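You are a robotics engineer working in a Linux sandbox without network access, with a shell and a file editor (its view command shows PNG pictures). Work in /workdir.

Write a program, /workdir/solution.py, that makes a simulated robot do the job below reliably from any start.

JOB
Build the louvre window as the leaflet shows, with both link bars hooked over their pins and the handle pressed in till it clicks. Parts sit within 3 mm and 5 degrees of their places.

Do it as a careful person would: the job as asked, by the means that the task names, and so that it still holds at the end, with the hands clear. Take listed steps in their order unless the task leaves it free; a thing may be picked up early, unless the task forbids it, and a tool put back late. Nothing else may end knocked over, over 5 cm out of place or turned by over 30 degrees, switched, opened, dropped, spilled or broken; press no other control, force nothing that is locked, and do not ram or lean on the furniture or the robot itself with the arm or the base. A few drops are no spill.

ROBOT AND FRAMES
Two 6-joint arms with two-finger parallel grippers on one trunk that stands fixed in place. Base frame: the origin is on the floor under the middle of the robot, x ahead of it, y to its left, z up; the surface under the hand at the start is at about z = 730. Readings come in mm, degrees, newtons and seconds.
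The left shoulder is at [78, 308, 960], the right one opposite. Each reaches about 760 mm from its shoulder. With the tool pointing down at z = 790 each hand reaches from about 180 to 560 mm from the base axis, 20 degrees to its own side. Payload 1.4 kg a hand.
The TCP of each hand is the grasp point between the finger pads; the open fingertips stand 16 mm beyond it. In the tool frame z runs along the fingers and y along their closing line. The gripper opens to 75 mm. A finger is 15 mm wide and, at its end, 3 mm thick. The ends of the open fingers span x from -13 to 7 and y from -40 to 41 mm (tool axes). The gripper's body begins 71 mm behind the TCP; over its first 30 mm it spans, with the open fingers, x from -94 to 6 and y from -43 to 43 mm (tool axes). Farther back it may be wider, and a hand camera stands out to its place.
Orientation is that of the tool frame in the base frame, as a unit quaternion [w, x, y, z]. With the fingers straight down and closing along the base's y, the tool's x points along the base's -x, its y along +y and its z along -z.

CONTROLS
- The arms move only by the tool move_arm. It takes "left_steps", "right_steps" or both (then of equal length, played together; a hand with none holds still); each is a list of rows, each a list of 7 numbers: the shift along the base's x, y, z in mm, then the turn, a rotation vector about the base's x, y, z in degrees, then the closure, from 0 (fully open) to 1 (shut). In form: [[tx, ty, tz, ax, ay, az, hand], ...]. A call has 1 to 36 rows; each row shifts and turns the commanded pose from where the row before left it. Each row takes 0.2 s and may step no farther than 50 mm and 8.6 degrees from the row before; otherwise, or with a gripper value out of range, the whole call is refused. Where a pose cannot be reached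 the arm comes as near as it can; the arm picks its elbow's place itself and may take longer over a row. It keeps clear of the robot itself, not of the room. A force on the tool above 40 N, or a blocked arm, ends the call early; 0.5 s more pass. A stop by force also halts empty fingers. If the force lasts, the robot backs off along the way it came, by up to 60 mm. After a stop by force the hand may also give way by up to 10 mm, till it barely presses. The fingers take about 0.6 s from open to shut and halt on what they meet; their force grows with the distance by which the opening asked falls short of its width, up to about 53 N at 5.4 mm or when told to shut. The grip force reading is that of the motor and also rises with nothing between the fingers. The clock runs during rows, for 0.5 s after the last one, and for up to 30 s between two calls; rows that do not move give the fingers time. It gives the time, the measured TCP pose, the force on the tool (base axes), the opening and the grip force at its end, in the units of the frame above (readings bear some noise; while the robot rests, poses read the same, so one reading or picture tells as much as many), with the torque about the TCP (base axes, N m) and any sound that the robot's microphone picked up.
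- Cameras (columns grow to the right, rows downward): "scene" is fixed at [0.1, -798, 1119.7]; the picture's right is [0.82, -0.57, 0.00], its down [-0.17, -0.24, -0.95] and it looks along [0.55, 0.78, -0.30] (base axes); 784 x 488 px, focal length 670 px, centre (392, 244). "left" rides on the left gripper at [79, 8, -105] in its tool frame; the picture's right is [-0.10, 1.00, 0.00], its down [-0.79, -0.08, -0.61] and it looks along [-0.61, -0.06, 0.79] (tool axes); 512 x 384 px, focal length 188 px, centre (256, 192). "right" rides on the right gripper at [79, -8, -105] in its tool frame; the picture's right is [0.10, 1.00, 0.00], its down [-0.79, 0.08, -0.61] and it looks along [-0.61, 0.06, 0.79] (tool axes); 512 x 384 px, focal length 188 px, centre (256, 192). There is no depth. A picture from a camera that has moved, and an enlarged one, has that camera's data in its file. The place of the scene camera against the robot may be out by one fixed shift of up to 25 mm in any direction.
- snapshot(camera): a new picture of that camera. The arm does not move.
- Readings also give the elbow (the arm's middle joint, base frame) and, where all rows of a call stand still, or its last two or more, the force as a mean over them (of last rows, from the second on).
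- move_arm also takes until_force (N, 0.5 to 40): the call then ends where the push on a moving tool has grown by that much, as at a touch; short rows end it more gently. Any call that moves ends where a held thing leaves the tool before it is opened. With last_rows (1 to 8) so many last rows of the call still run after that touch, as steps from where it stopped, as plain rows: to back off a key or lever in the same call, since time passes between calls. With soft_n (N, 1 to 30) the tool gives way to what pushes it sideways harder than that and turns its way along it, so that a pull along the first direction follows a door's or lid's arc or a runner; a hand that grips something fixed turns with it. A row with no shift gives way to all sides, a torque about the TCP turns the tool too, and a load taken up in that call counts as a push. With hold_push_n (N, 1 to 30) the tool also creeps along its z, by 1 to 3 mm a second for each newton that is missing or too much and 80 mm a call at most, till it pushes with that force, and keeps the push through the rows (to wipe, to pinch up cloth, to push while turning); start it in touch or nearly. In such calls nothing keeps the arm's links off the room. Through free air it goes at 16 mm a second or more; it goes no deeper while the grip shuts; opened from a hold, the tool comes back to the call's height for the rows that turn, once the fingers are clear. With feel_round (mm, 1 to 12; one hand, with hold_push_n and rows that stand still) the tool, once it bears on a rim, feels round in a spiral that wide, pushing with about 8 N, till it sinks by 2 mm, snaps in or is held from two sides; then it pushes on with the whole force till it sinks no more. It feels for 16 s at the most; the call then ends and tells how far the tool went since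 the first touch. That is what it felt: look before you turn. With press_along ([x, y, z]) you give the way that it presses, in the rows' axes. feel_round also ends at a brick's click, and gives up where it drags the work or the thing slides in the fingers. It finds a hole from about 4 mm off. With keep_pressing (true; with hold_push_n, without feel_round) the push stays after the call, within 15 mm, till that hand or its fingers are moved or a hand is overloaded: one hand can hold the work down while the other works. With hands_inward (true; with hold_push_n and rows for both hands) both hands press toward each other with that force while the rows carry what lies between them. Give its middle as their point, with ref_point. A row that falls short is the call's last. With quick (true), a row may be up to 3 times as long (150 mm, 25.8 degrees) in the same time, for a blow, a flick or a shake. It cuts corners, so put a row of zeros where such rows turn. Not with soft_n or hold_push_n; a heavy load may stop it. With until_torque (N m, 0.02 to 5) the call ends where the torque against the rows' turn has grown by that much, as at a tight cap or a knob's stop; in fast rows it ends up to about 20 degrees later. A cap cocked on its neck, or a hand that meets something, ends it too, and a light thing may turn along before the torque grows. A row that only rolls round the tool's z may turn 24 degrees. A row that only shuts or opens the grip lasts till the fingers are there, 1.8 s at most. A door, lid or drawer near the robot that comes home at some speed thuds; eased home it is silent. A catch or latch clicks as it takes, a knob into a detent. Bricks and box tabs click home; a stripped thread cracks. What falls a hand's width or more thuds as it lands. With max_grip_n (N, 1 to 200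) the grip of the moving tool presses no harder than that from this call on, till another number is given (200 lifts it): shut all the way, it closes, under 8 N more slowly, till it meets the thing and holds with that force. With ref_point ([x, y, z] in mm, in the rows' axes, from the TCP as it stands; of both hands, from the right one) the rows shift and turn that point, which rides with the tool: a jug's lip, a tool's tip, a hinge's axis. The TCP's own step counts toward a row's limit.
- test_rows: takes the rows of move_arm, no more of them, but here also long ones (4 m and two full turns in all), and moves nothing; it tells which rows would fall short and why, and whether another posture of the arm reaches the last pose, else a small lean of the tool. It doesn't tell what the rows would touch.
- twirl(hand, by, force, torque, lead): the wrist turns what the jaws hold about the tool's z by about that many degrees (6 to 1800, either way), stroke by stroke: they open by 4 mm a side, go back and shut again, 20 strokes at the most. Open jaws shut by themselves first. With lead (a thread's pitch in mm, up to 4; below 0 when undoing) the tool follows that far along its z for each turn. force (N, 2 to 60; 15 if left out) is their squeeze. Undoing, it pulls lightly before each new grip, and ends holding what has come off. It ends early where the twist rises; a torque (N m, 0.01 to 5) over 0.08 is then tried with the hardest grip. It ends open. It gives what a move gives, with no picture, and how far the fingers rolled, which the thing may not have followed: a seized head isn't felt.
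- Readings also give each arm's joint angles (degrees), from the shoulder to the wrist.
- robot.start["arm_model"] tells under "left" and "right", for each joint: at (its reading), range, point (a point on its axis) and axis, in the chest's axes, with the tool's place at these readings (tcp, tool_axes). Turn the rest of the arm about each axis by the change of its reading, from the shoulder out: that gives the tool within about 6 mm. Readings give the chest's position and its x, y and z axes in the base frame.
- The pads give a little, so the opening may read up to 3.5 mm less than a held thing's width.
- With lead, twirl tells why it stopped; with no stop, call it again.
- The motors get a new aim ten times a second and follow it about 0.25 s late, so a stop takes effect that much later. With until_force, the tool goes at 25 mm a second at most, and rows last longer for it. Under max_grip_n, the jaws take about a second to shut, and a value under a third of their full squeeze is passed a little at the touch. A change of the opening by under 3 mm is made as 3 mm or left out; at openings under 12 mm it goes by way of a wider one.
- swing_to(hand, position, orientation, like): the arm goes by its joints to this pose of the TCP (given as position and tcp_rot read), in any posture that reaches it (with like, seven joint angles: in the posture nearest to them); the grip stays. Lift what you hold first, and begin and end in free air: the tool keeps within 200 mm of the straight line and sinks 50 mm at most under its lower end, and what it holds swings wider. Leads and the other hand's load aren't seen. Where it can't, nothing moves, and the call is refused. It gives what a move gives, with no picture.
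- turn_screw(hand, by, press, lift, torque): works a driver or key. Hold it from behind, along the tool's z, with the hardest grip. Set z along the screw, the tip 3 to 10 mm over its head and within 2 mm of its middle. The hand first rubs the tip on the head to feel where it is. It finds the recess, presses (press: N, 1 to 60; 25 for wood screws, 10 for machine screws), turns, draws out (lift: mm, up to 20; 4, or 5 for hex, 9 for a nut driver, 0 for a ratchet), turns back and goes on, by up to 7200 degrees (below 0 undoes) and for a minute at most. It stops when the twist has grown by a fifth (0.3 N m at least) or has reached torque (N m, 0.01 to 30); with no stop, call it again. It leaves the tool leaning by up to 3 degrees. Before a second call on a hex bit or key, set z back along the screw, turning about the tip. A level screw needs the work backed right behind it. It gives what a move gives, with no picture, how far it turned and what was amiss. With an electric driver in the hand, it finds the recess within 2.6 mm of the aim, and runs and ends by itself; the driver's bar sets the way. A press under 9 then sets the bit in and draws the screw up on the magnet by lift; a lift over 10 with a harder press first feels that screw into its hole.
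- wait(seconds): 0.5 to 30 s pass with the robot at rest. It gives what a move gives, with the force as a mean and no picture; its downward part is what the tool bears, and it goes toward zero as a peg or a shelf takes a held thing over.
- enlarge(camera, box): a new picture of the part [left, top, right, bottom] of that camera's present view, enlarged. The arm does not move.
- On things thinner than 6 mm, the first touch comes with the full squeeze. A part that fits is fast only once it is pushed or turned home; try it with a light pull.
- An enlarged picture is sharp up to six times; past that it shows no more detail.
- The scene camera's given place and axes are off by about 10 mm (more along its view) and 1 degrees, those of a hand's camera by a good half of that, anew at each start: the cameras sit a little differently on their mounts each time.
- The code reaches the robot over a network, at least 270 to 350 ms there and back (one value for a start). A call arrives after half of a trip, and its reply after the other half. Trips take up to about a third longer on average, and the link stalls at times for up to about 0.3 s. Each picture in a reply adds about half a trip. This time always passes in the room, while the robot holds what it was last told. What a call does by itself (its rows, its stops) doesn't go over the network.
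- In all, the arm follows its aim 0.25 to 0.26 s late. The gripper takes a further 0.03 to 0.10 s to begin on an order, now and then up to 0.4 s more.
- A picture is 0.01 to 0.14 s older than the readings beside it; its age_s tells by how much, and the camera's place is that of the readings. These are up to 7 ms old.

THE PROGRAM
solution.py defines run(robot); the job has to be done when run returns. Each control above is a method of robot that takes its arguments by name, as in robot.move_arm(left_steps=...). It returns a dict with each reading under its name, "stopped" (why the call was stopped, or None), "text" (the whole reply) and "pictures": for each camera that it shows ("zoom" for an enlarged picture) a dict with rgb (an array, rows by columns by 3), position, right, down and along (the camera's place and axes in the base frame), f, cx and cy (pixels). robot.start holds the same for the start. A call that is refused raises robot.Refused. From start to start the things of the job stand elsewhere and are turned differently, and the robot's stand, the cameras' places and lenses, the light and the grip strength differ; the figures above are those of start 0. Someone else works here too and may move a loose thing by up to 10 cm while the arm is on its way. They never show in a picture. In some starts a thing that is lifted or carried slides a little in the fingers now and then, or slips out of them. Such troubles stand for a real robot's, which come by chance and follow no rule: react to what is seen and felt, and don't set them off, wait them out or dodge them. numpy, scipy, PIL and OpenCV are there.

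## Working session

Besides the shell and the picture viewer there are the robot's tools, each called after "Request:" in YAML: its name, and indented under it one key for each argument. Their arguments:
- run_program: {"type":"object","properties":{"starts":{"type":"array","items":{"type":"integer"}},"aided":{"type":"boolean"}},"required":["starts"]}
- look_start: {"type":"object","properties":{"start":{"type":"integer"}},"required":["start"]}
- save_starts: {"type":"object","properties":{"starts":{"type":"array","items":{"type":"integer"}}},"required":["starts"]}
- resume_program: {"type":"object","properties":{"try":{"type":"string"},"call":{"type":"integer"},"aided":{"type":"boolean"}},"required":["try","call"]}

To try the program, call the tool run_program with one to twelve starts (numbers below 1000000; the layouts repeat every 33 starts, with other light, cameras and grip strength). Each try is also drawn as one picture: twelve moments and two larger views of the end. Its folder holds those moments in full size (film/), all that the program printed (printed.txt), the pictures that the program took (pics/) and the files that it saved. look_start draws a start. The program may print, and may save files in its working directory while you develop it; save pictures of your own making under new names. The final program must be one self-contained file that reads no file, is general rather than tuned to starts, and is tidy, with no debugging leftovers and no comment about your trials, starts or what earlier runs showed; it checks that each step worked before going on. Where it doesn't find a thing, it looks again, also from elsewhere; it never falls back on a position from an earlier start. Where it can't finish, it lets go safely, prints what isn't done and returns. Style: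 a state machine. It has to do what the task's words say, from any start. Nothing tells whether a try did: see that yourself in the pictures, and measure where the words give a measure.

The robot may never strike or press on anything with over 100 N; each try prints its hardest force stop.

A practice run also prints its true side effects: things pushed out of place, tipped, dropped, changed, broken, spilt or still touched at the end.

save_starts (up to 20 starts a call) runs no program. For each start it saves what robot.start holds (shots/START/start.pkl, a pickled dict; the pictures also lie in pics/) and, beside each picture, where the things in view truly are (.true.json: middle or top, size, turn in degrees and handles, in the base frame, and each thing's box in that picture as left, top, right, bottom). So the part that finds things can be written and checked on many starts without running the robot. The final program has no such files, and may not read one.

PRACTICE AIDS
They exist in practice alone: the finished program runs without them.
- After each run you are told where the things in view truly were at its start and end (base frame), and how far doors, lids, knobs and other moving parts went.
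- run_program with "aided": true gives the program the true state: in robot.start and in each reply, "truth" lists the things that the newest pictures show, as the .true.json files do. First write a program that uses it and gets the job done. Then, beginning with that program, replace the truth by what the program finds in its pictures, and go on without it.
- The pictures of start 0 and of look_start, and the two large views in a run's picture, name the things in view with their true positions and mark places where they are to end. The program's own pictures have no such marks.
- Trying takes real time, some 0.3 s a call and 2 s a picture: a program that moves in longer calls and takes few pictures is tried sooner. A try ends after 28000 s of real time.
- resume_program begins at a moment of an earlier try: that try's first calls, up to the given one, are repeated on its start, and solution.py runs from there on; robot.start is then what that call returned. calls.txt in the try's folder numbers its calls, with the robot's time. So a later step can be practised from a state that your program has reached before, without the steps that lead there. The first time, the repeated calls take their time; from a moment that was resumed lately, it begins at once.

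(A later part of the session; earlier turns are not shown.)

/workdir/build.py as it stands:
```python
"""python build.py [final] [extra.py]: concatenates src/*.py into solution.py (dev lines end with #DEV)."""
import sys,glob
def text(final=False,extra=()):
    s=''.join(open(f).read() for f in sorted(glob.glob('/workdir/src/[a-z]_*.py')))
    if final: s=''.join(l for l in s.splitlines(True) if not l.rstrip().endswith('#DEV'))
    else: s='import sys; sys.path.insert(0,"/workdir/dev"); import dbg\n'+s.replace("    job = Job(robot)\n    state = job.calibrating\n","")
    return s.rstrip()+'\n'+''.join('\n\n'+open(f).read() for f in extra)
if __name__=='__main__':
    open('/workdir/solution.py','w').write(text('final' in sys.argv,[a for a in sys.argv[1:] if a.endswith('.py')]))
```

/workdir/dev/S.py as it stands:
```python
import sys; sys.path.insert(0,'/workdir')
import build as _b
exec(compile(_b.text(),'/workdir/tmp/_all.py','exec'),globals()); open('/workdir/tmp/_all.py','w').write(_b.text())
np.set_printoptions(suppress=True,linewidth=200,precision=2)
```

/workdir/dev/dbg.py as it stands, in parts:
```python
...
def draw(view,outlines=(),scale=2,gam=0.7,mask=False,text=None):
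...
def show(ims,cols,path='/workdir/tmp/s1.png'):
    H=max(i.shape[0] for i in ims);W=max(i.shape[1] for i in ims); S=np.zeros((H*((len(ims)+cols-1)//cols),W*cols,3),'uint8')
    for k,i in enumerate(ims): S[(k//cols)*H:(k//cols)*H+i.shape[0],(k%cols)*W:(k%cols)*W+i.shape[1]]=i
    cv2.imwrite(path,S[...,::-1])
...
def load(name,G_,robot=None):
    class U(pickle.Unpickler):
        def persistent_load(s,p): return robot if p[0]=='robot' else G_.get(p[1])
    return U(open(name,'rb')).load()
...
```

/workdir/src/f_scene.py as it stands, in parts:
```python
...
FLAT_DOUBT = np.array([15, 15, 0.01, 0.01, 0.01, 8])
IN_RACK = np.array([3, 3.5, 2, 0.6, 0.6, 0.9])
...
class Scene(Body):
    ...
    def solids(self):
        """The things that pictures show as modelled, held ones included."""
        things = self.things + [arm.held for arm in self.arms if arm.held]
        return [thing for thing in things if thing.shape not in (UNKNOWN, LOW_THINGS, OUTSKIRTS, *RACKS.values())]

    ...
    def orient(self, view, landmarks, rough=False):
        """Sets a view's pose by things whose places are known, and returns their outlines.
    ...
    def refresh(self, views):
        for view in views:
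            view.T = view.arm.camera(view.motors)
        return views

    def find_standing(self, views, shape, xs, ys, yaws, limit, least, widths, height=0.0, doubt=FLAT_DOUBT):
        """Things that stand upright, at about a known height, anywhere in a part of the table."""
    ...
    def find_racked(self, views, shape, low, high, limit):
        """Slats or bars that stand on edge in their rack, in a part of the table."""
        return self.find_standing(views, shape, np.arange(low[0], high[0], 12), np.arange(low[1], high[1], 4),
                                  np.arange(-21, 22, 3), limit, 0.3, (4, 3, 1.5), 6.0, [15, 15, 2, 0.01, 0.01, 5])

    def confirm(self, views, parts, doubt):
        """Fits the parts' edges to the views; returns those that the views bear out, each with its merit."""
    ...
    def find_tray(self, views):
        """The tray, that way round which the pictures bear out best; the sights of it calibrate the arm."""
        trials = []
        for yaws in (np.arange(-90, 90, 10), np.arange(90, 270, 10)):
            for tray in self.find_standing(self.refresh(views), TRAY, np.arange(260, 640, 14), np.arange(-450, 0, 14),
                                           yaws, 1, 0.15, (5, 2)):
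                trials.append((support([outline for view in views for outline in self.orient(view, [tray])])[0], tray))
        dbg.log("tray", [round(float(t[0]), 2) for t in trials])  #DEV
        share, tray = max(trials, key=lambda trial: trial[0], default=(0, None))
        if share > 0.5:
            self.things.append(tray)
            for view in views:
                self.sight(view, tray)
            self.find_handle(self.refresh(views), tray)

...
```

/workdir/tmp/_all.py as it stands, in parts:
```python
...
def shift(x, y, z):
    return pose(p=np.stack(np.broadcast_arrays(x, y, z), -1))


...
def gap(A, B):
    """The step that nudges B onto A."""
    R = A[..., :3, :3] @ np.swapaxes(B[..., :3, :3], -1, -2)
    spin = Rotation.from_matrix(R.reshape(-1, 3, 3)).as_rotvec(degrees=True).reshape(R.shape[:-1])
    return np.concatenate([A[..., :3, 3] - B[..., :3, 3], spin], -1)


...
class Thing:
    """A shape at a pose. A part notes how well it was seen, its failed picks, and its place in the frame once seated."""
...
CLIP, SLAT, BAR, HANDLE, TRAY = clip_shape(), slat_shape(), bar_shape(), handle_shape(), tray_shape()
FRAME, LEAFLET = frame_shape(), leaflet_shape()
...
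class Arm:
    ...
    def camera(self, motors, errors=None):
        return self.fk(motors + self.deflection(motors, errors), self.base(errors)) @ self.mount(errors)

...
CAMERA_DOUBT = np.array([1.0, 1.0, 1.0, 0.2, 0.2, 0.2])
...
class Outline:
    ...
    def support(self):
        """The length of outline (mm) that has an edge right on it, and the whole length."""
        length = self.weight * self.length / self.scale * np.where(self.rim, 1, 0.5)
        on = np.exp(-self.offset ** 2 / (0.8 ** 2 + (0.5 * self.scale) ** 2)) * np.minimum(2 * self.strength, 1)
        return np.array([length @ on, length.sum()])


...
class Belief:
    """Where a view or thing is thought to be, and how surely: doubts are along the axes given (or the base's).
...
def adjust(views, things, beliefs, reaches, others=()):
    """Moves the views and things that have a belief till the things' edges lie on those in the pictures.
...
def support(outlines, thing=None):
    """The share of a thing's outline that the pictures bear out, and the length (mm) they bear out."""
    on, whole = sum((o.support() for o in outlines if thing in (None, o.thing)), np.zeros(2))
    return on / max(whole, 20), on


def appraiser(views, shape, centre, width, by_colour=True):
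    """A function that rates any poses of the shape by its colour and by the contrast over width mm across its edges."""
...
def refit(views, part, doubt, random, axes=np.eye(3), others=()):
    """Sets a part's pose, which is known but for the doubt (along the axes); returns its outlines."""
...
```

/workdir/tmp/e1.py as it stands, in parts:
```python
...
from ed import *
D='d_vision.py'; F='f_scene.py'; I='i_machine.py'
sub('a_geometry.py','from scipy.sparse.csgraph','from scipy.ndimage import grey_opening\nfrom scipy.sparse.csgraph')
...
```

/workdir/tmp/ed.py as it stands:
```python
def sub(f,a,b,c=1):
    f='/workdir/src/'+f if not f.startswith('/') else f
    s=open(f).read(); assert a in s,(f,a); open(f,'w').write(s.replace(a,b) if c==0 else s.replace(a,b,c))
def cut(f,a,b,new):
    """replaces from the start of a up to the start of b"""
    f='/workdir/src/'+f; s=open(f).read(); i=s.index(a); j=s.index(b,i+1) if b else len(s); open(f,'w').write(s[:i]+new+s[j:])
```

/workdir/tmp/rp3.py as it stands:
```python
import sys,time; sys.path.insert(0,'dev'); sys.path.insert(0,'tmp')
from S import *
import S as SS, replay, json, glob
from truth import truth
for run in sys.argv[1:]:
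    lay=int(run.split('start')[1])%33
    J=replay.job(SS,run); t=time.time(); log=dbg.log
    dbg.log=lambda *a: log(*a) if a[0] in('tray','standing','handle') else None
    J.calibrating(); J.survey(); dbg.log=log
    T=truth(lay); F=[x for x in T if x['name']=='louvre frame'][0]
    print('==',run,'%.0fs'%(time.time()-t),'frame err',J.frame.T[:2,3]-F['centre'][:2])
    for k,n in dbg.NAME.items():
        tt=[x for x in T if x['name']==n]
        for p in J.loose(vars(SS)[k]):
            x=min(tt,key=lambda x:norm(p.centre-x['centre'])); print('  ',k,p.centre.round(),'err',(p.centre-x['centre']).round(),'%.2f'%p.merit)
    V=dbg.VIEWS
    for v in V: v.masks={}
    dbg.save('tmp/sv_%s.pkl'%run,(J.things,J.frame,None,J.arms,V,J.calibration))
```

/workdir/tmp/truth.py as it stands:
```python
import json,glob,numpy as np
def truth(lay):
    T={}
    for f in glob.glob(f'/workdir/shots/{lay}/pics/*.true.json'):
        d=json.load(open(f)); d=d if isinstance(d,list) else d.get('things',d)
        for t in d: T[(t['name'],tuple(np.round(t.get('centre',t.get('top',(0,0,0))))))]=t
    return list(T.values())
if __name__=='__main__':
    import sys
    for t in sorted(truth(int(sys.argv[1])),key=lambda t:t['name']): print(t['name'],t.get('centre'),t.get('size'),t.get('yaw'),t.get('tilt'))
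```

View /workdir/tmp/s1.png

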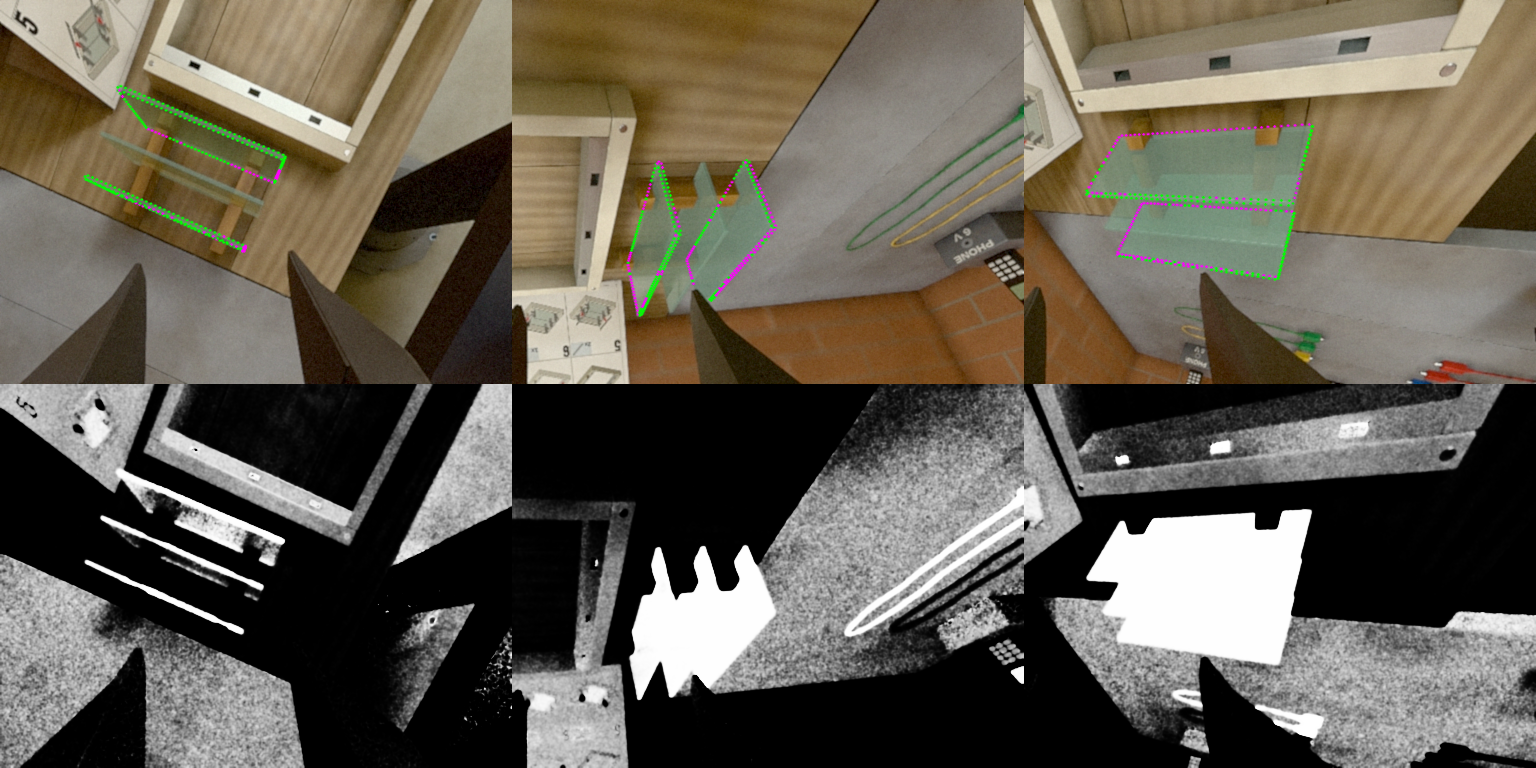

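```bash
cd /workdir; cat > tmp/t1.py <<'E'
import sys,glob; sys.path.insert(0,'dev')
from S import *
import S as SS
from scipy.ndimage import maximum_filter1d
dbg.G=vars(SS)
for f in sorted(glob.glob('tmp/sv_*.pkl')):
    things,frame,tray,arms,V,cal=dbg.load(f,vars(SS))
    for shape,side,n in ((SLAT,'left',3),(BAR,'right',8)):
        L=[v for v in V if v.arm.side==side and v.f>190][-n:]
        for v in L: v.T=v.arm.camera(v.motors)
        P=[t for t in things if t.shape is shape]
        if not P: continue
        off=np.arange(-130,131,1.); poses=P[0].T@shift(0,off,0)
        s=appraiser(L,shape,P[0].centre,1.5)(poses)
        pk=np.flatnonzero(s==maximum_filter1d(s,31)); pk=pk[np.argsort(-s[pk])][:6]
        print(f[7:-4],shape.colour,[(int(off[k]),round(float(s[k]),2)) for k in pk])
E
python tmp/t1.py
```

```text
026_start48 green [(0, 0.85), (-55, 0.7), (55, 0.6), (-110, -0.53)]
026_start48 gleaming [(0, 0.56), (-40, 0.49), (128, -0.91), (-126, -1.15)]
026_start49 green [(0, 0.81), (55, 0.71), (-55, 0.57), (-85, -0.33)]
026_start49 gleaming [(0, 0.47), (-40, 0.37), (110, -1.05), (-103, -1.07), (38, -1.08)]
026_start53 green [(0, 0.69), (56, 0.52), (111, 0.43), (-81, -0.83), (-104, -1.02)]
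026_start53 gleaming [(0, 0.53), (40, 0.44), (119, -0.71), (-65, -1.14), (-48, -1.15), (-127, -1.34)]
026_start56 green [(0, 0.72), (-54, 0.61), (-109, 0.6), (43, -0.66), (98, -1.24), (125, -1.33)]
026_start56 gleaming [(0, 0.49), (-40, 0.46), (106, -0.95), (128, -1.0), (77, -1.01), (39, -1.08)]
027_start59 green [(0, 0.66), (110, 0.45), (55, 0.26), (-72, -0.47)]
027_start59 gleaming [(0, 0.59), (-40, 0.46), (115, -0.84), (39, -0.85), (-114, -0.93), (71, -1.05)]
027_start82 green [(0, 0.74), (-55, 0.52), (55, 0.5), (94, -0.32), (126, -0.69)]
027_start86 green [(0, 0.84), (-109, 0.43), (-55, 0.42), (98, -0.59), (41, -0.91)]
027_start86 gleaming [(0, 0.45), (-40, 0.33), (110, -0.87), (75, -0.94), (39, -1.09), (-110, -1.15)]
```

```bash
cd /workdir; python - <<'E'
import sys; sys.path.insert(0,'tmp')
from ed import *
sub('f_scene.py','np.arange(-21, 22, 3), limit, 0.3,','np.arange(-21, 22, 3), limit, 0.1,')
E
cat > tmp/t1.py <<'E'
import sys,glob; sys.path.insert(0,'dev')
from S import *
import S as SS, replay
dbg.G=vars(SS)
things,frame,tray,arms,V,cal=dbg.load('tmp/sv_027_start59.pkl',vars(SS))
J=replay.job(SS,'027_start59'); J.things=[t for t in things if t.shape not in (SLAT,BAR,CLIP)]
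L=[v for v in V if v.arm.side=='left' and v.f>190][-3:]
for k in range(3): J.find_racked(J.refresh(L),SLAT,(260,0),(640,580),3)
things,frame,tray,arms,V,cal=dbg.load('tmp/sv_027_start82.pkl',vars(SS))
J.things=[t for t in things if t.shape not in (SLAT,BAR,CLIP)]
L=[v for v in V if v.arm.side=='right' and v.f>190][-8:]
tray=Thing(TRAY,shift(462,-157,730)); ims=[]
for v in L:
    o=J.orient(v,[tray]); print(support(o),gap(v.T,v.arm.camera(v.motors)))
    ims.append(dbg.draw(v,o,1,text='%.2f'%support(o)[0]))
dbg.show(ims,3)
E
python tmp/t1.py | cut -c1-260
```

```text
[   5] standing green [(array([511.13, 293.92, 736.27,  -0.01,  -0.  ,   0.09]), 0.27), (array([512.08, 239.35, 736.59,  -0.02,   0.01,   0.08]), 0.72)]
[   7] standing green [(array([511.22, 294.07, 735.91,   0.01,  -0.  ,   0.08]), 0.27)]
[   9] standing green [(array([511.36, 293.83, 736.06,   0.01,   0.01,   0.06]), 0.27)]
(np.float64(0.6496631901687241), np.float64(896.1865826143512)) [-1.38  1.04 -2.54  0.03 -0.33 -0.4 ]
(np.float64(0.7793861031781846), np.float64(930.5604214504417)) [-1.33  0.4  -3.71  0.09 -0.4  -0.32]
(np.float64(0.5702747259053831), np.float64(711.551607502806)) [ 0.96 -0.41  2.43  1.1  -0.55  0.23]
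(np.float64(0.5928815818563103), np.float64(735.3135224036618)) [ 1.31  5.71  0.69  0.48 -0.8  -0.06]
(np.float64(0.7302530824267414), np.float64(1154.3056423149894)) [-4.34  5.2   1.49  0.4  -1.32 -0.5 ]
(np.float64(0.7386111129505273), np.float64(1092.7456335726135)) [-3.75  4.29  2.04  0.44 -1.25 -0.43]
(np.float64(0.7422874625254241), np.float64(721.0250251214336)) [-2.24  3.92  0.39  0.1  -0.53 -0.52]
(np.float64(0.7272910074361703), np.float64(705.6914457246484)) [ 0.89 -0.27 -2.24 -0.01 -0.15 -0.15]
```

View /workdir/tmp/s1.png

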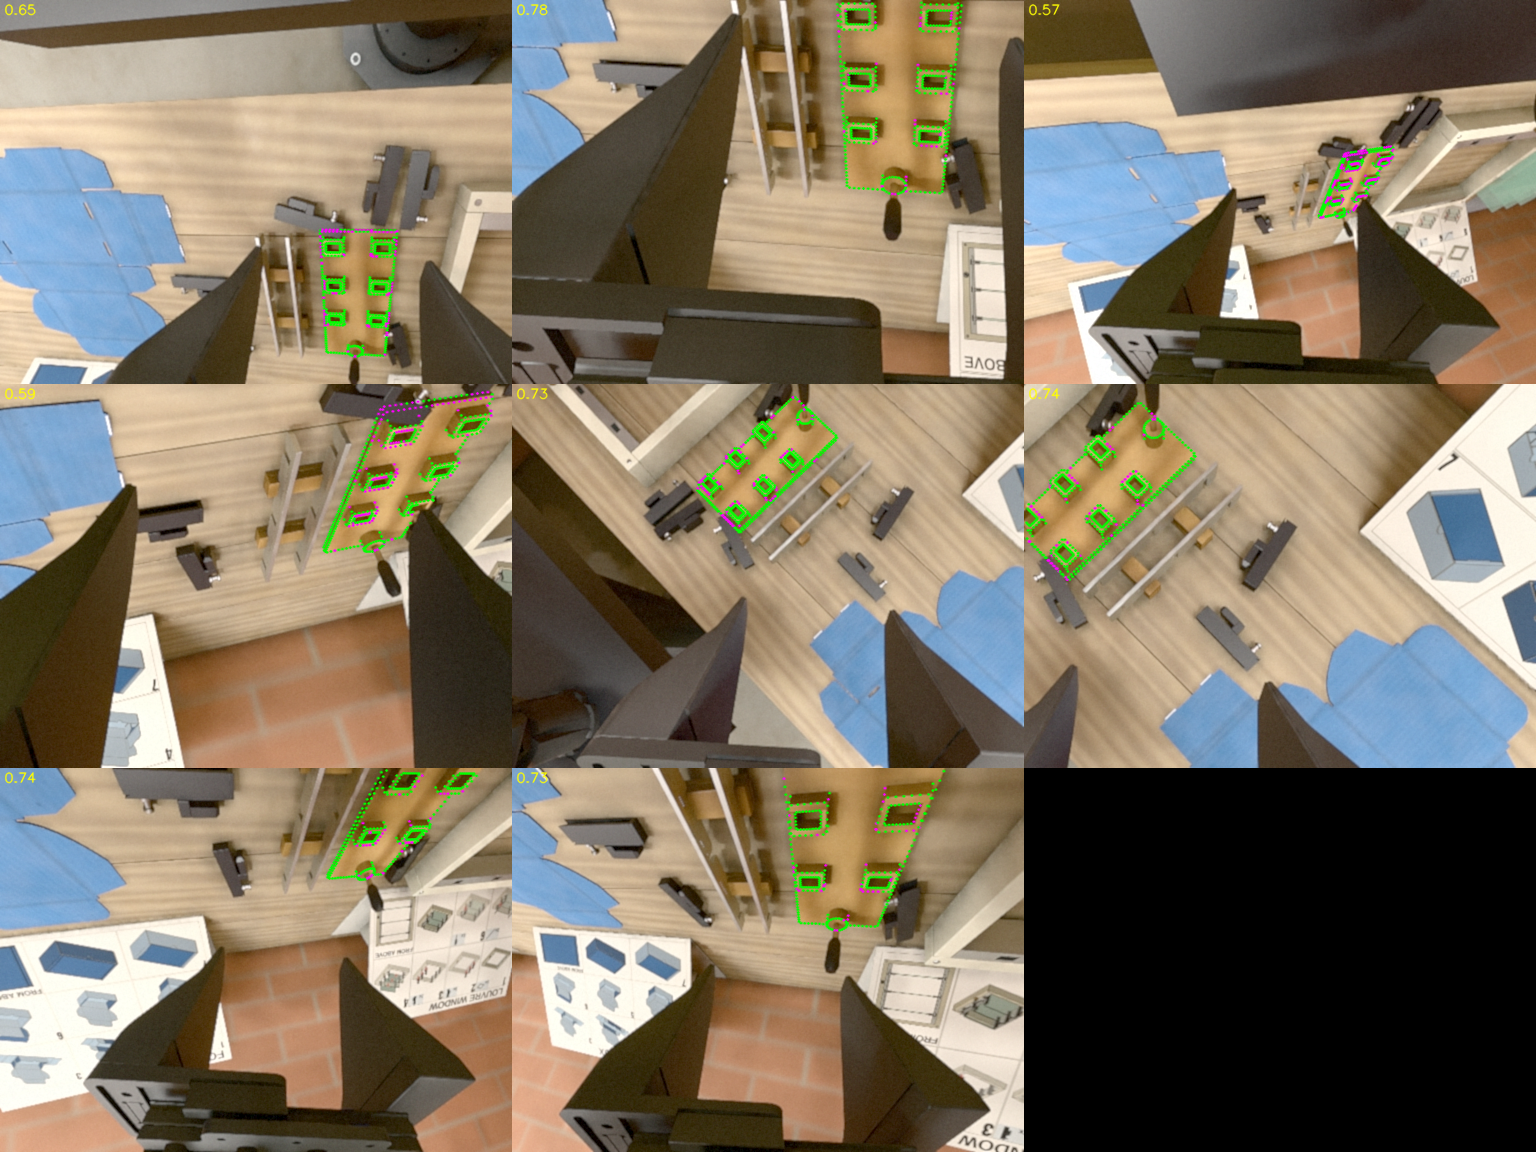

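```bash
cd /workdir; python - <<'E'
import sys; sys.path.insert(0,'tmp')
from ed import *
sub('f_scene.py','''                trials.append((support([outline for view in views for outline in self.orient(view, [tray])])[0], tray))
''','''                beliefs = [Belief(view, 2 * CAMERA_DOUBT) for view in self.refresh(views)] + [Belief(tray, FLAT_DOUBT)]
                for _ in range(2):
                    for view in views:
                        self.orient(view, [tray])
                    outlines = adjust(views, [tray], beliefs, (5, 5, 3, 3, 2, 1.5), self.solids())
                trials.append((support(outlines)[0], tray))
''')
E
cat > tmp/t1.py <<'E'
import sys,glob; sys.path.insert(0,'dev')
from S import *
import S as SS, replay
dbg.G=vars(SS)
things,frame,tray,arms,V,cal=dbg.load('tmp/sv_027_start59.pkl',vars(SS))
J=replay.job(SS,'027_start59'); J.things=[t for t in things if t.shape in (FRAME,LEAFLET,TRAY)]
L=[v for v in V if v.arm.side=='left' and v.f>190][-3:]
for k in range(3): J.find_racked(J.refresh(L),SLAT,(260,0),(640,580),3)
E
python tmp/t1.py | cut -c1-260 & OMP_NUM_THREADS=1 python tmp/rp3.py 027_start82 026_start48| cut -c1-230; wait
```

```text
[   4] standing green [(array([511.98, 239.36, 736.04,  -0.  ,  -0.  ,   0.13]), 0.67), (array([511.72, 349.03, 737.13,  -0.01,   0.03,   0.03]), 0.47), (array([510.72, 294.  , 736.47,   0.02,  -0.01,  -0.05]), 0.2)]
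[   6] standing green [(array([512.13, 239.33, 735.92,   0.  ,  -0.  ,   0.15]), 0.67), (array([511.59, 349.16, 737.36,  -0.  ,   0.  ,  -0.15]), 0.47), (array([511.05, 293.85, 735.47,  -0.  ,   0.01,   0.05]), 0.2)]
[   9] standing green [(array([511.86, 239.35, 736.13,   0.01,  -0.01,   0.13]), 0.67), (array([511.57, 349.13, 737.27,   0.01,   0.  ,  -0.07]), 0.47), (array([510.89, 293.97, 736.13,   0.  ,   0.  ,  -0.01]), 0.2)]
[  22] standing pale [(array([ 652.16, -627.5 ,  730.  ,   -0.  ,    0.  ,   -0.27]), 0.84), (array([634.27, 115.86, 729.99,  -0.01,  -0.  ,  -0.26]), 0.63)]
[  26] standing orange [(array([ 458.17, -163.56,  729.98,    0.03,   -0.02,    4.45]), 0.29)]
[  36] standing orange [(array([ 458.  , -160.03,  729.99,    0.06,   -0.01, -173.72]), 0.3)]
[  43] tray [0.69, 0.42]
[  47] handle [ 0.29  0.19  0.46 -0.56 -0.13 -0.02] 0.7507181665231628
[  49] standing green [(array([460.29, 347.2 , 734.71,   0.  ,  -0.  ,   0.23]), 0.74), (array([459.91, 291.82, 735.4 ,  -0.  ,  -0.01,   0.29]), 0.53), (array([459.95, 402.37, 734.97,   0.  ,   0.01,   0.27]), 0.52)]
[  53] standing gleaming [(array([ 448.24, -248.16,  736.28,    0.01,    0.  ,    0.33]), 0.28), (array([ 461.07, -287.78,  736.53,    0.  ,   -0.02,    0.31]), 0.2)]
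== 027_start82 67s frame err [-0.81  1.28]
   CLIP [ 332. -219.  739.] err [ 1. -0. -1.] 0.69
   CLIP [ 298. -133.  736.] err [ 1.  0. -2.] 0.68
   CLIP [305. -87. 735.] err [ 1. -1. -3.] 0.67
   CLIP [ 446. -401.  738.] err [ 1. -0.  0.] 0.65
   CLIP [ 547. -358.  737.] err [ 3.  0. -1.] 0.62
   CLIP [553. -90. 738.] err [ 2.  0. -2.] 0.58
   SLAT [460. 347. 785.] err [-2.  2. -1.] 1.00
   SLAT [460. 292. 785.] err [-2.  2. -1.] 1.00
   SLAT [460. 402. 785.] err [-2.  2. -1.] 1.00
   BAR [ 448. -248.  748.] err [-14.  -1.   0.] 1.00
   BAR [ 461. -288.  749.] err [-1. -1.  1.] 1.00
   HANDLE [ 554. -157.  776.] err [-0. -0. -0.] 1.00
[  91] standing pale [(array([584.08, 143.85, 730.  ,   0.01,  -0.  ,  -0.1 ]), 0.89), (array([ 595.57, -627.05,  730.  ,   -0.  ,    0.  ,    0.84]), 0.83)]
[  94] standing orange [(array([ 411.88, -158.6 ,  730.01,    0.01,    0.  ,   -0.58]), 0.66)]
[ 105] standing orange [(array([ 415.55, -159.55,  730.01,    0.04,    0.  ,  178.6 ]), 0.63)]
[ 113] tray [0.65, 0.53]
[ 117] handle [-0.03 -0.05  0.06 -1.24  0.96 -0.07] 0.7656849151281977
[ 119] standing green [(array([411.59, 345.97, 736.77,  -0.  ,  -0.  ,   0.19]), 0.85), (array([411.55, 290.84, 737.56,  -0.  ,  -0.01,   0.03]), 0.72), (array([411.44, 401.49, 735.74,  -0.01,   0.01,   0.05]), 0.62)]
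[ 124] standing gleaming [(array([ 411.41, -247.59,  736.28,    0.01,    0.01,    0.36]), 0.57), (array([ 411.21, -287.78,  736.3 ,    0.01,    0.  ,    0.31]), 0.53)]
== 026_start48 74s frame err [-0.27 -0.08]
   CLIP [ 456. -375.  738.] err [ 1. -0. -0.] 0.73
   CLIP [ 224. -131.  738.] err [-0. -2. -0.] 0.63
   CLIP [ 508. -196.  742.] err [ 2.  1. -2.] 0.62
   CLIP [ 546. -125.  738.] err [ 1. -2.  0.] 0.50
   CLIP [ 400. -152.  782.] err [ 0. -1.  1.] 0.49
   CLIP [ 459. -127.  779.] err [-2. -4. -2.] 0.47
   SLAT [412. 346. 787.] err [-0.  1.  1.] 1.00
   SLAT [412. 291. 788.] err [-0.  1.  2.] 1.00
   SLAT [411. 401. 786.] err [-1.  1. -0.] 1.00
   BAR [ 411. -248.  748.] err [-1. -1.  0.] 1.00
   BAR [ 411. -288.  748.] err [-1. -1.  0.] 1.00
   HANDLE [ 503. -159.  776.] err [-1. -2. -0.] 1.00
```

```bash
cd /workdir; python - <<'E'
import sys; sys.path.insert(0,'tmp')
from ed import *
sub('f_scene.py','''        return self.find_standing(views, shape, np.arange(low[0], high[0], 12), np.arange(low[1], high[1], 4),
                                  np.arange(-21, 22, 3), limit, 0.1, (4, 3, 1.5), 6.0, [15, 15, 2, 0.01, 0.01, 5])
''','''        found = self.find_standing(views, shape, np.arange(low[0], high[0], 12), np.arange(low[1], high[1], 4),
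                                   np.arange(-21, 22, 3), limit, 0.1, (4, 3, 1.5), 6.0, [15, 15, 2, 0.01, 0.01, 5])
        for part in found:
            refit(views, part, IN_RACK * [4, 0.4, 0.5, 0.3, 0.3, 0.5], self.random, part.T[:3, :3])
        return found
''')
E
cat > tmp/t1.py <<'E'
import sys,glob; sys.path.insert(0,'dev'); sys.path.insert(0,'tmp')
from S import *
import S as SS, replay
from truth import truth
dbg.G=vars(SS); log=dbg.log
for run in sys.argv[1:]:
    things,frame,tray,arms,V,cal=dbg.load('tmp/sv_%s.pkl'%run,vars(SS)); T=truth(int(run.split('start')[1])%33)
    J=replay.job(SS,run); J.things=[t for t in things if t.shape in (FRAME,LEAFLET,TRAY,HANDLE)]; dbg.log=lambda *a:None
    for shape,side,n,y,c,name in ((SLAT,'left',3,0,3,'glass slat'),(BAR,'right',8,-580,2,'link bar')):
        L=[v for v in V if v.arm.side==side and v.f>190][-n:]
        F=J.find_racked(J.refresh(L),shape,(260,y),(640,y+580),c)
        e=[min((p.centre-t['centre'] for t in T if t['name']==name),key=norm).round(1) for p in F]
        J.confirm(L,F,IN_RACK)
        print(run,name,e,[round(float(p.merit),2) for p in F])
E
OMP_NUM_THREADS=1 python tmp/t1.py 027_start82 027_start59 027_start86 > tmp/o1.txt & OMP_NUM_THREADS=1 python tmp/t1.py 026_start48 026_start49 026_start53 026_start56 > tmp/o2.txt; wait; cat tmp/o[12].txt
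```

```text
027_start82 glass slat [array([-1.7,  2.3, -1.3]), array([-1.4,  2.1, -1. ]), array([-1.9,  2.7, -1.7])] [0.88, 0.86, 0.85]
027_start82 link bar [array([ 1.2, -0.8, -0.4]), array([ 0.8, -0.6,  0.6])] [0.65, 0.69]
027_start59 glass slat [array([ 0.3, -0.6,  0.3]), array([-0.1, -1. ,  0.5]), array([ 0. , -0.6, -0.2])] [0.77, 0.65, 0.67]
027_start59 link bar [array([ 1.6, -1.5, -1. ]), array([ 1. , -1.6, -0.6])] [0.86, 0.82]
027_start86 glass slat [array([-3.2,  0.8,  2. ]), array([-2.8,  1. ,  1. ]), array([-2.4,  1.2,  0.7])] [0.85, 0.79, 0.75]
027_start86 link bar [array([-1.2, -1.8,  0.1]), array([-2.3, -2.1,  0.5])] [0.73, 0.73]
026_start48 glass slat [array([0. , 0.9, 0.7]), array([-0.6,  1.1,  0.6]), array([-0.4,  1. ,  0.5])] [0.89, 0.86, 0.87]
026_start48 link bar [array([ 0.7, -0. ,  0.3]), array([ 0.4, -0.3,  0.1])] [0.74, 0.7]
026_start49 glass slat [array([-1.7,  1.3, -0.3]), array([-1.8,  1.5, -0.1]), array([-2.2,  1.4, -0.1])] [0.88, 0.83, 0.8]
026_start49 link bar [array([-0.2, -0.6,  0.8]), array([ 0. , -0.2,  0.8])] [0.73, 0.75]
026_start53 glass slat [array([-2.2,  0.7, -1. ]), array([-1.3,  1. , -1.4]), array([ 2.7,  1.3, -1.9])] [0.79, 0.74, 0.63]
026_start53 link bar [array([-1. , -0.7,  0.4]), array([-1.1, -0.9,  0.5])] [0.78, 0.82]
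026_start56 glass slat [array([-3.5,  4.3,  2.3]), array([-0.1,  3.5, -0.7]), array([-1.1,  4.3,  1.7])] [0.79, 0.77, 0.7]
026_start56 link bar [array([-2.8,  0.8,  1.2]), array([-2.9,  0.7,  1.4])] [0.8, 0.72]
```

```bash
cd /workdir
sed -i 's/J.tray *= *//; s/job.tray *= *//' tmp/mockrun.py; grep -n "tray" tmp/mockrun.py | cut -c1-200; (OMP_NUM_THREADS=1 timeout 550 python tmp/mockrun.py 3 > tmp/o1.txt 2>&1 & OMP_NUM_THREADS=1 timeout 550 python tmp/mockrun.py 16 > tmp/o2.txt 2>&1; wait); tail -n 12 tmp/o1.txt tmp/o2.txt | cut -c1-250
```

```text
==> tmp/o1.txt <==
[  15] goal blocked right [ 25.06 -44.46] 30.0
[  23] goal blocked right [ 23.16 -39.99] 30.0
[  42] goal blocked right [ 13.09 -64.73] 30.0
[  45] drags [('right', array([ 640., -220.,  738.]), 388, array([ -99.57, -154.56,  -75.  ]))]
3 OK 6 pa | pa | pa | pa | pa | ch dr pa | | | | | | | pa  calls 188 sim 417 cpu 62 [84, 83, 67, 79, 84, 84, 76, 71, 64, 82, 86, 83]

==> tmp/o2.txt <==
[  17] goal blocked right [ 30.   -63.66] 30.0
[  38] goal blocked right [ 18.88 -59.19] 30.0
[  62] goal blocked right [ 26.91 -13.94] 30.0
[  75] goal blocked right [  8.26 -76.79] 30.0
16 OK 6 | pa | pa | pa | pa | pa | | | | pa | | | pa  calls 185 sim 401 cpu 82 [85, 80, 81, 82, 85, 85, 70, 75, 76, 84, 86, 74]
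```

```bash
cd /workdir; cat src/e_motion.py
```

```text
# ---------------------------------------------------------------- calibration

class Calibration:
    """Finds the arms' errors from all sightings of the fingers and of landmarks that lie flat on the table."""

    DOUBT = np.r_[1, 0.4, 0.6, 2.5, 2, 2.8, 0.4, 0.6, 9, 2.5, 2.5, 0.45, 0.45, 3.5, 3.5, 6, 0.35, 0.35, 0.35]
    USUAL = np.array([20.0, 25, 100, 50, 90, 0])
    SCATTER = np.array([0.7, 0.7, 0.7, 0.12, 0.12, 0.12])
    FLAT = np.eye(6)[[0, 1, 5]]

    def __init__(self, arms):
        self.arms, self.landmarks = arms, []
        self.sightings = {arm: [] for arm in arms}

    def add(self, outline, on_hand=False):
        """Notes where a camera stood, in the axes of the thing that it saw."""
        view, thing = outline.view, outline.thing
        if not on_hand and thing not in self.landmarks:
            self.landmarks.append(thing)
        A, b = outline.equations()
        lever = about_origin(view.eye) @ np.kron(np.eye(2), thing.T[:3, :3])
        H, g = lever.T @ A @ lever, -lever.T @ b
        soften = np.linalg.inv(np.eye(6) + H * (self.SCATTER * (0.4 if on_hand else 1)) ** 2)
        H = soften @ H + np.diag([1e-3] * 3 + [1e-2] * 3)
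        seen = nudge(inv(thing.T) @ view.T, np.linalg.solve(H, soften @ g))
        landmark = -1 if on_hand else self.landmarks.index(thing)
        self.sightings[view.arm].append((view.motors, seen, np.linalg.cholesky((H + H.T) / 2).T, landmark))

    def misses(self, x):
        """Weighted misses for each row of x: both arms' errors, then a nudge for each landmark.

        Besides the sightings it counts that the fingertips usually lie within some mm of where they are read.
        """
        marks = nudge(np.array([thing.T for thing in self.landmarks]), x[:, 38:].reshape(len(x), -1, 3) @ self.FLAT)
        out = []
        for k, arm in enumerate(self.arms):
            errors = x[:, None, 19 * k:19 * k + 19]
            usual = arm.fk(self.USUAL + arm.deflection(self.USUAL, errors), arm.base(errors))
            out.append(gap(usual, arm.fk(self.USUAL, arm.drawn_base)) * [0.3, 0.17, 0.3, 0, 0, 0])
            if self.sightings[arm]:
                motors, seen, weights, landmark = map(np.array, zip(*self.sightings[arm]))
                cameras = np.where(landmark[:, None, None] < 0, arm.mount(errors),
                                   inv(marks)[:, landmark] @ arm.camera(motors, errors))
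                out.append(np.einsum("nij,xnj->xni", weights, gap(cameras, seen)))
        return np.concatenate(out, 1)

    def solve(self):
        prior = np.diag(1 / np.r_[self.DOUBT, self.DOUBT, [200, 200, 50] * len(self.landmarks)] ** 2)
        for _ in range(3):
            x = np.concatenate([arm.errors for arm in self.arms] + [np.zeros(3 * len(self.landmarks))])
            misses = self.misses(x + 0.001 * np.eye(len(x) + 1, len(x), -1))
            trust = (1 + np.sum(misses[0] ** 2, 1, keepdims=True) / 25) ** -0.5
            J, r = ((misses[1:] - misses[0]) * trust).reshape(len(x), -1).T / 0.001, (misses[0] * trust).ravel()
            x -= np.linalg.solve(J.T @ J + prior, J.T @ r + prior @ x)
            for k, arm in enumerate(self.arms):
                arm.errors = x[19 * k:19 * k + 19]
            for thing, step in zip(self.landmarks, x[38:].reshape(-1, 3)):
                thing.T = nudge(thing.T, step @ self.FLAT)
        self.cov, self.chi = np.linalg.inv(J.T @ J + prior), np.sum(misses[0] ** 2, 1)  #DEV


# ---------------------------------------------------------------- moving and looking

ROW_MM, ROW_DEGREES = 38.0, 7.0
CEILING = 1300.0
LEAST_STEP = np.array([0.08, 0.1, 0.1, 0.15, 0.2, 0.2])
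REST = np.array([-20.0, 5, 108, 67, 90, 0])
JOINT_COST = np.array([1.3, 1.3, 1.1, 1.0, 1.0, 0.9])
PLATFORM = Shape([block((-1, 1), (-1, 1), (TABLE / PLATFORM_CORNER[2], 1)) * PLATFORM_CORNER - TABLE * UP,
                  block((-150, 30), (-60, 60), (0, 600))], 400)


def between(balls, others):
    """The least distance from each set of balls to the other balls."""
    flat = balls.reshape(-1, 4)
    low, high = (others[:, :3] - others[:, 3:]).min(0), (others[:, :3] + others[:, 3:]).max(0)
    near = np.maximum(low - flat[:, :3], flat[:, :3] - high).max(1) < flat[:, 3] + 60
    room = np.full(len(flat), 60.0)
    if near.any():
        room[near] = (cdist(flat[near, :3], others[:, :3]) - others[:, 3]).min(1) - flat[near, 3]
    return room.reshape(balls.shape[:-1]).min(-1)


def fill(path, step):
    """The joint path with points put in, so that no joint moves by more than step between two."""
    legs = [np.linspace(a, b, int(np.abs(b - a).max() / step) + 2)[1:] for a, b in zip(path[:-1], path[1:])]
    return np.vstack([path[0], *legs])


class Body:
    """The robot as a whole: takes pictures, and moves the arms clear of the things that it knows of."""

    def __init__(self, robot):
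        self.robot = robot
        self.left, self.right = self.arms = [Arm(side, robot.start) for side in ("left", "right")]
        self.things = []
        self.random = np.random.default_rng(0)
        self.clicks = 0

    def other(self, arm):
        return self.right if arm is self.left else self.left

    # -- room

    def balls(self, arm, q=None, opening=None, load=True):
        """The arm as balls, with the part that it holds."""
        q = arm.q if q is None else q
        balls = arm.balls(q, arm.opening if opening is None else opening)
        if load and arm.held:
            balls = np.concatenate([balls, carry(arm.fk(q) @ arm.grip, arm.held.shape.balls)], -2)
        return balls

    def apart(self, balls, skip=(), most=30.0):
        """The least distance from each set of balls to the things on the table, up to a bound."""
        return np.min([thing.clearance(balls, most) for thing in self.things if thing not in skip], 0)

    def clearance(self, balls, skip=(), most=30.0):
        """The same, with the table and the cloths that hang above it."""
        room = np.minimum(balls[..., 2] - balls[..., 3] - TABLE, CEILING - balls[..., 2] - balls[..., 3]).min(-1)
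        return np.minimum(room, self.apart(balls, skip, most))

    def room(self, arm, q, others, opening=None):
        """Clearance of the arm at these joint angles; the other arm counts as 12 mm thicker than it is."""
        balls = self.balls(arm, q, opening)
        return np.min([self.clearance(balls), between(balls, others) - 12, arm.own_room(q, balls)], 0)

    def route(self, arm, goal, others, opening=None, margin=14.0):
        """A short, free joint path to the goal, or None: a road map whose edges are checked when needed."""
        ends = np.array([arm.q, goal])
        ends_room = self.room(arm, ends, others, opening)
        if ends_room[1] < -2:
            dbg.log("goal blocked", arm.side, ends_room, self.clearance(self.balls(arm, goal, opening)))  #DEV
            return None

        def is_free(a, b):
            q = fill([a, b], 2.0)
            tools = arm.fk(np.vstack([q, ends]))[:, :3, 3]
            needed = np.minimum((ends_room - 2 + 0.25 * cdist(tools[:-2], tools[-2:])).min(1), margin)
            return all((self.room(arm, q[k::3], others, opening) >= needed[k::3]).all() for k in range(min(3, len(q))))

        if is_free(*ends):
            arm.trail.extend(ends)
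            return ends
        tools = arm.fk(ends)
        lifts = [shift(0, 0, h) @ tools for h in (40, 90, 150)] + [tools @ shift(0, 0, -h) for h in (50, 110)]
        nodes, more = ends, np.vstack([REST, arm.ik(np.vstack(lifts)), *arm.trail])
        cost, checked = np.zeros((0, 0)), set()
        for spread in (12, 20, 28):
            mix = np.clip(self.random.uniform(-0.4, 1.4, (500, 1)) + self.random.normal(0, 0.15, (500, 6)), 0, 1)
            more = np.vstack([more, ends[0] + mix * (ends[1] - ends[0]) + self.random.normal(0, spread, (500, 6))])
            more = more[arm.room(more) > 2][:280]
            nodes, more = np.vstack([nodes, more[self.room(arm, more, others, opening) > margin][:80]]), np.zeros((0, 6))
            known, cost = cost, cdist(nodes * JOINT_COST, nodes * JOINT_COST) ** 1.15 + 20
            cost[:len(known), :len(known)] = known
            for _ in range(120):
                lengths, before = dijkstra(cost, indices=0, return_predecessors=True)
                if np.isinf(lengths[1]):
                    break
                chain = [1]
                while chain[0]:
                    chain.insert(0, before[chain[0]])
                for edge in zip(chain[:-1], chain[1:]):
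                    if edge not in checked and not is_free(*nodes[list(edge)]):
                        cost[edge] = cost[edge[::-1]] = np.inf
                        break
                    checked.add(edge)
                else:
                    arm.trail.extend(nodes[chain])
                    return nodes[chain]
        dbg.log("no route", arm.side, ends_room, len(nodes), ends)  #DEV
        return None

    # -- moving

    @staticmethod
    def pace(arm, path, speed):
        """The joint path cut into rows of at most speed mm, eased in and out."""
        q = fill(path, 1.0)
        tools = arm.fk(q)
        steps = gap(tools[1:], tools[:-1])
        spin = np.maximum(norm(steps[:, 3:]), np.abs(np.diff(q, axis=0)).max(1))
        way = np.r_[0, np.cumsum(np.maximum(norm(steps[:, :3]) / speed, spin / min(ROW_DEGREES, speed / 2)) + 1e-9)]
        count = int(np.ceil(way[-1] + 0.9))
        strides = np.r_[0.55, np.ones(count - 2), 0.55] if count > 2 else np.ones(count)
        marks = np.cumsum(strides) / strides.sum() * way[-1]
        return np.stack([np.interp(marks, way, column) for column in q.T], -1)

    def call(self, method, **arguments):
        reply = getattr(self.robot, method)(**arguments)
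        if "left_position" in reply:
            for arm in self.arms:
                arm.read(reply)
        dbg.called(method, reply)  #DEV
        self.clicks += bool(re.search("snap|click", str(reply.get("heard"))))
        return reply

    def send(self, aims, rest=0):
        """Plays the arms' motor aims, a row for each, led by what the held part weighs; tells whether all rows were run."""
        rows, passed = {}, {}
        for arm, series in aims.items():
            leads, rows[arm], passed[arm] = arm.bearing(series), [], [arm.aim]
            tools = arm.fk(np.vstack([arm.aim + arm.lead, series + leads]), arm.drawn_base)
            for step, aim in zip(gap(tools[1:], tools[:-1]), series):
                parts = int(max(norm(step[:3]) / 49.5, norm(step[3:]) / 8.5)) + 1
                rows[arm] += [[*map(float, step / parts), arm.closure]] * parts
                passed[arm] += list(np.linspace(passed[arm][-1], aim, parts + 1)[1:])
            arm.aim, arm.lead = series[-1], leads[-1]
        count = max(map(len, rows.values())) + rest
        for arm in rows:
            rows[arm] += [[0.0] * 6 + [arm.closure]] * (count - len(rows[arm]))
        for k in range(0, count, 36):
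            reply = self.call("move_arm", **{arm.side + "_steps": rows[arm][k:k + 36] for arm in rows})
            short = re.search(r"out of reach.*?row (\d+)", reply["text"])
            if reply["stopped"] or short:
                dbg.log("CUT", reply["stopped"], [l for l in reply["text"].splitlines() if "out of reach" in l])  #DEV
                for arm in rows:
                    last = [arm.motors] if reply["stopped"] else passed[arm][:k + int(short[1]) + 1][-2:]
                    arm.aim = np.clip(arm.motors, np.min(last, 0), np.max(last, 0))
                    arm.lead = arm.bearing(arm.aim) * (not reply["stopped"])
                return False
        return True

    def follow(self, plans, rest=0, trust=0.35):
        """Moves the arms through rows of true joint angles; each aim leads its joint by that joint's friction.

        In free air, a joint that slid to its end tells where its aim really is; trust is the share taken over.
        """
        aims, ends = {}, {}
        for arm, rows in plans.items():
            motors, aim, slid, aims[arm] = arm.motors, arm.aim, np.zeros(6), []
            for q in rows:
                step = q - arm.deflection(q) - motors
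                onward = step * slid > 0
                moves = onward | (np.abs(step) > LEAST_STEP)
                slid = np.where(moves, slid * onward + step, slid)
                motors = motors + step * moves
                aim = np.where(moves, motors + arm.friction(q) * np.sign(step), aim)
                aims[arm].append(aim)
            ends[arm] = motors, np.abs(slid) > 0.25
        done = self.send({arm: np.array(series) for arm, series in aims.items()}, rest)
        dbg.moved(self, plans, done)  #DEV
        if any(arm.held and arm.opening < SHUT for arm in self.arms):
            raise Setback("the part has slipped out")
        if not done:
            raise Stopped("an arm was stopped on its way")
        for arm, (motors, telling) in ends.items():
            arm.aim = arm.aim + trust * np.clip(arm.motors - motors, -1.5, 1.5) * telling

    def ways(self, goals):
        """Rows that take the arms to their goals, in an order in which they can go one after the other; or None."""
        for order in itertools.permutations(goals):
            plans, at = {}, {}
            for arm in order:
                other, opening = self.other(arm), arm.opening if arm.held else FULL_OPENING * (1 - arm.closure)
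                path = self.route(arm, goals[arm], self.balls(other, at.get(other)), opening)
                if path is None:
                    break
                plans[arm], at[arm] = self.pace(arm, path, ROW_MM), goals[arm]
            else:
                return plans
        return None

    def travel(self, goals):
        """Takes one or both arms to joint goals through free air; where they bar each other, by way of their rests."""
        for _ in range(5):
            out = [{arm: REST} for arm in self.arms if np.abs(arm.q - REST).max() > 4]
            plans = next(filter(None, map(self.ways, [goals, *out])), None)
            if plans is None:
                break
            for some in [plans] if self.keep_apart(plans) else [{arm: plans[arm]} for arm in plans]:
                self.follow(some)
                for arm, rows in some.items():
                    self.take_stock(arm, rows[-1])
            if all(np.abs(arm.q - q).max() < 4 for arm, q in goals.items()):
                return
        raise Setback("there is no free way for the arms")

    def take_stock(self, arm, q):
        """An arm that ends far from its goal in free air has met something, or else its aim was not where it was thought."""
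        miss = arm.q - q
        excess = miss - np.clip(miss, -1.5, 1.5)
        if excess.any() and norm(arm.force) > 13:
            self.ease_off(arm)
            raise Stopped(f"the {arm.side} arm has met something")
        arm.aim = arm.aim + excess

    def ease_off(self, arm, rows=3):
        self.send({arm: np.linspace(arm.aim, arm.motors, rows + 1)[1:]})

    def keep_apart(self, plans):
        if len(plans) < 2:
            return True
        count = max(map(len, plans.values()))
        one, two = (self.balls(arm, rows[np.minimum(np.arange(count), len(rows) - 1)]) for arm, rows in plans.items())
        return min(between(a, b) for a, b in zip(one, two)) > 30

    def line(self, arm, *poses):
        """Joint angles along straight lines through tool poses."""
        lines = []
        for start, goal in zip(poses, poses[1:]):
            step = gap(goal, start)
            count = int(max(norm(step[:3]) / 6, norm(step[3:]) / 3)) + 2
            lines.append(arm.ik(nudge(start, np.linspace(0, 1, count)[:, None] * step), margin=-1.5))
        if np.isnan(np.vstack(lines)).any():
            raise Setback(f"the {arm.side} hand can't go straight to where it should")
        return np.vstack(lines)

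    def glide(self, arm, *goals, speed=15.0, trust=0.35):
        """Moves the tool along straight lines through the poses."""
        self.follow({arm: self.pace(arm, self.line(arm, arm.tool, *goals), speed)}, trust=trust)

    def settle(self, arm, goal, way, within, points=np.zeros((1, 3))):
        """Comes to a pose in free air along a way, with all joints sliding to the last.

        It tries again while points that ride with the tool miss their places.
        """
        q, before = self.line(arm, goal, shift(*(-8 * way)) @ goal)[[0, -1]]
        run_up = np.copysign(np.maximum(np.abs(before - q), 0.5), before - q + 0.05)
        far = False
        for _ in range(4):
            rows = self.pace(arm, self.line(arm, arm.tool, arm.fk(q + run_up)), 15)
            self.follow({arm: np.vstack([rows, q + np.outer([0.65, 0.35, 0.12, 0], run_up)])}, trust=0.65)
            miss = put(arm.tool, points) - put(goal, points)
            if norm(miss - 0.65 * np.outer(miss @ way, way)).max() < within:
                return
            if far and norm(miss).max() > 6:
                raise Setback(f"something is in the {arm.side} hand's way")
            far = norm(miss).max() > 6

    def bear_down(self, arm, goal, force, point):
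        """Moves to a pose while pushing down with a force at a point, and eases off again."""
        q = self.pace(arm, self.line(arm, arm.tool, goal), 10)
        leads = arm.yielding(q, -force * UP, put(arm.fk(q) @ inv(arm.tool), point))
        rising = np.linspace(arm.q, q[0] + leads[0], 3 + int(force / 5))[1:]
        with contextlib.suppress(Stopped):
            self.follow({arm: np.vstack([rising, q + leads])}, rest=1, trust=0)
        self.ease_off(arm, 2 + int(force / 10))

    def set_fingers(self, arm, opening):
        arm.closure = float(np.clip(1 - opening / FULL_OPENING, 0, 1))
        self.send({each: each.aim[None] for each in self.arms if each is arm or each.held})

    # -- looking

    def look(self, arm, points=None, margin=12.0):
        """A picture from a hand's camera: its whole view, or the part that holds the points, with a margin (mm)."""
        if points is None:
            picture = self.call("snapshot", camera=arm.side)["pictures"][arm.side]
        else:
            whole = arm.lens
            size, local = np.array(whole["rgb"].shape[1::-1]), put(inv(arm.camera(arm.motors)), points)
            depth = np.maximum(local[:, 2:], 30)
            pixels, rim = local[:, :2] / depth * whole["f"] + [whole["cx"], whole["cy"]], margin * whole["f"] / depth
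            low, high = np.clip([(pixels - rim).min(0), (pixels + rim).max(0)], 0, size)
            span = size * np.clip(((high - low) / size).max(), 1 / 6, 1)
            corner = np.clip((low + high - span) / 2, 0, size - span)
            box = [int(edge) for edge in np.r_[corner, corner + span].round()]
            picture = self.call("enlarge", camera=arm.side, box=box)["pictures"]["zoom"]
        view = View(picture, arm, np.vstack([self.balls(each, load=False) for each in self.arms]))
        dbg.seen(view)  #DEV
        return view

    def vantage(self, arm, points, distances, cost, others, skip=()):
        """Joint angles from which the arm's camera has a free sight of the points, or None.

        cost(directions, q) rates the directions from the points to the camera; a degree of travel counts 1.
        The others are the other arm's balls in each of its postures; in the first it must not block the sight.
        Places with a straight way to the arm's rest go first.
        """
        count, target = 16000, points.mean(0)
        rise = np.arcsin(self.random.uniform(0.45, 1, count))
        azimuth, roll = self.random.uniform(-np.pi, np.pi, (2, count))
        directions = np.c_[np.cos(rise) * np.cos(azimuth), np.cos(rise) * np.sin(azimuth), np.sin(rise)]
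        eyes = target + directions * self.random.uniform(*distances, (count, 1))
        rays = np.c_[self.random.uniform(-0.55, 0.55, count), self.random.uniform(-0.55, -0.25, count), np.ones(count)]
        cameras = heading(-directions, np.c_[np.cos(roll), np.sin(roll), 0 * roll], eyes) @ inv(heading(rays, [1, 0, 0]))
        q = arm.ik(cameras @ inv(arm.mount()), margin=5)
        directions, eyes, cameras, q = (each[np.isfinite(q[:, 0])] for each in (directions, eyes, cameras, q))
        local = put(inv(cameras), points)
        u, v = np.abs(local[..., 0] / local[..., 2]), local[..., 1] / local[..., 2]
        lost = np.maximum(np.maximum(u - 1.25, -0.95 - v), v + 0.1 - 0.3 * np.maximum(u - 0.35, 0))
        costs = norm((q - arm.q) * JOINT_COST) + cost(directions, q) + 1500 * np.clip(lost, 0, 0.3).mean(1)
        options = []
        for batch in np.array_split(np.argsort(costs)[:800], 20):
            for k in batch[self.room(arm, q[batch], np.vstack(others)) > 20] if len(batch) and len(options) < 50 else ():
                sight = beads(target + 45 * directions[k], eyes[k], 4, 8)
                if self.clearance(sight, skip) > 0 and between(sight, others[0]) > 15:
                    options.append(q[k])
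                    if self.room(arm, fill([REST, q[k]], 5), others[0]).min() > 12:
                        return q[k]
        return options[0] if options else None
```

```bash
cd /workdir; python build.py
```

```text
(no output)
```

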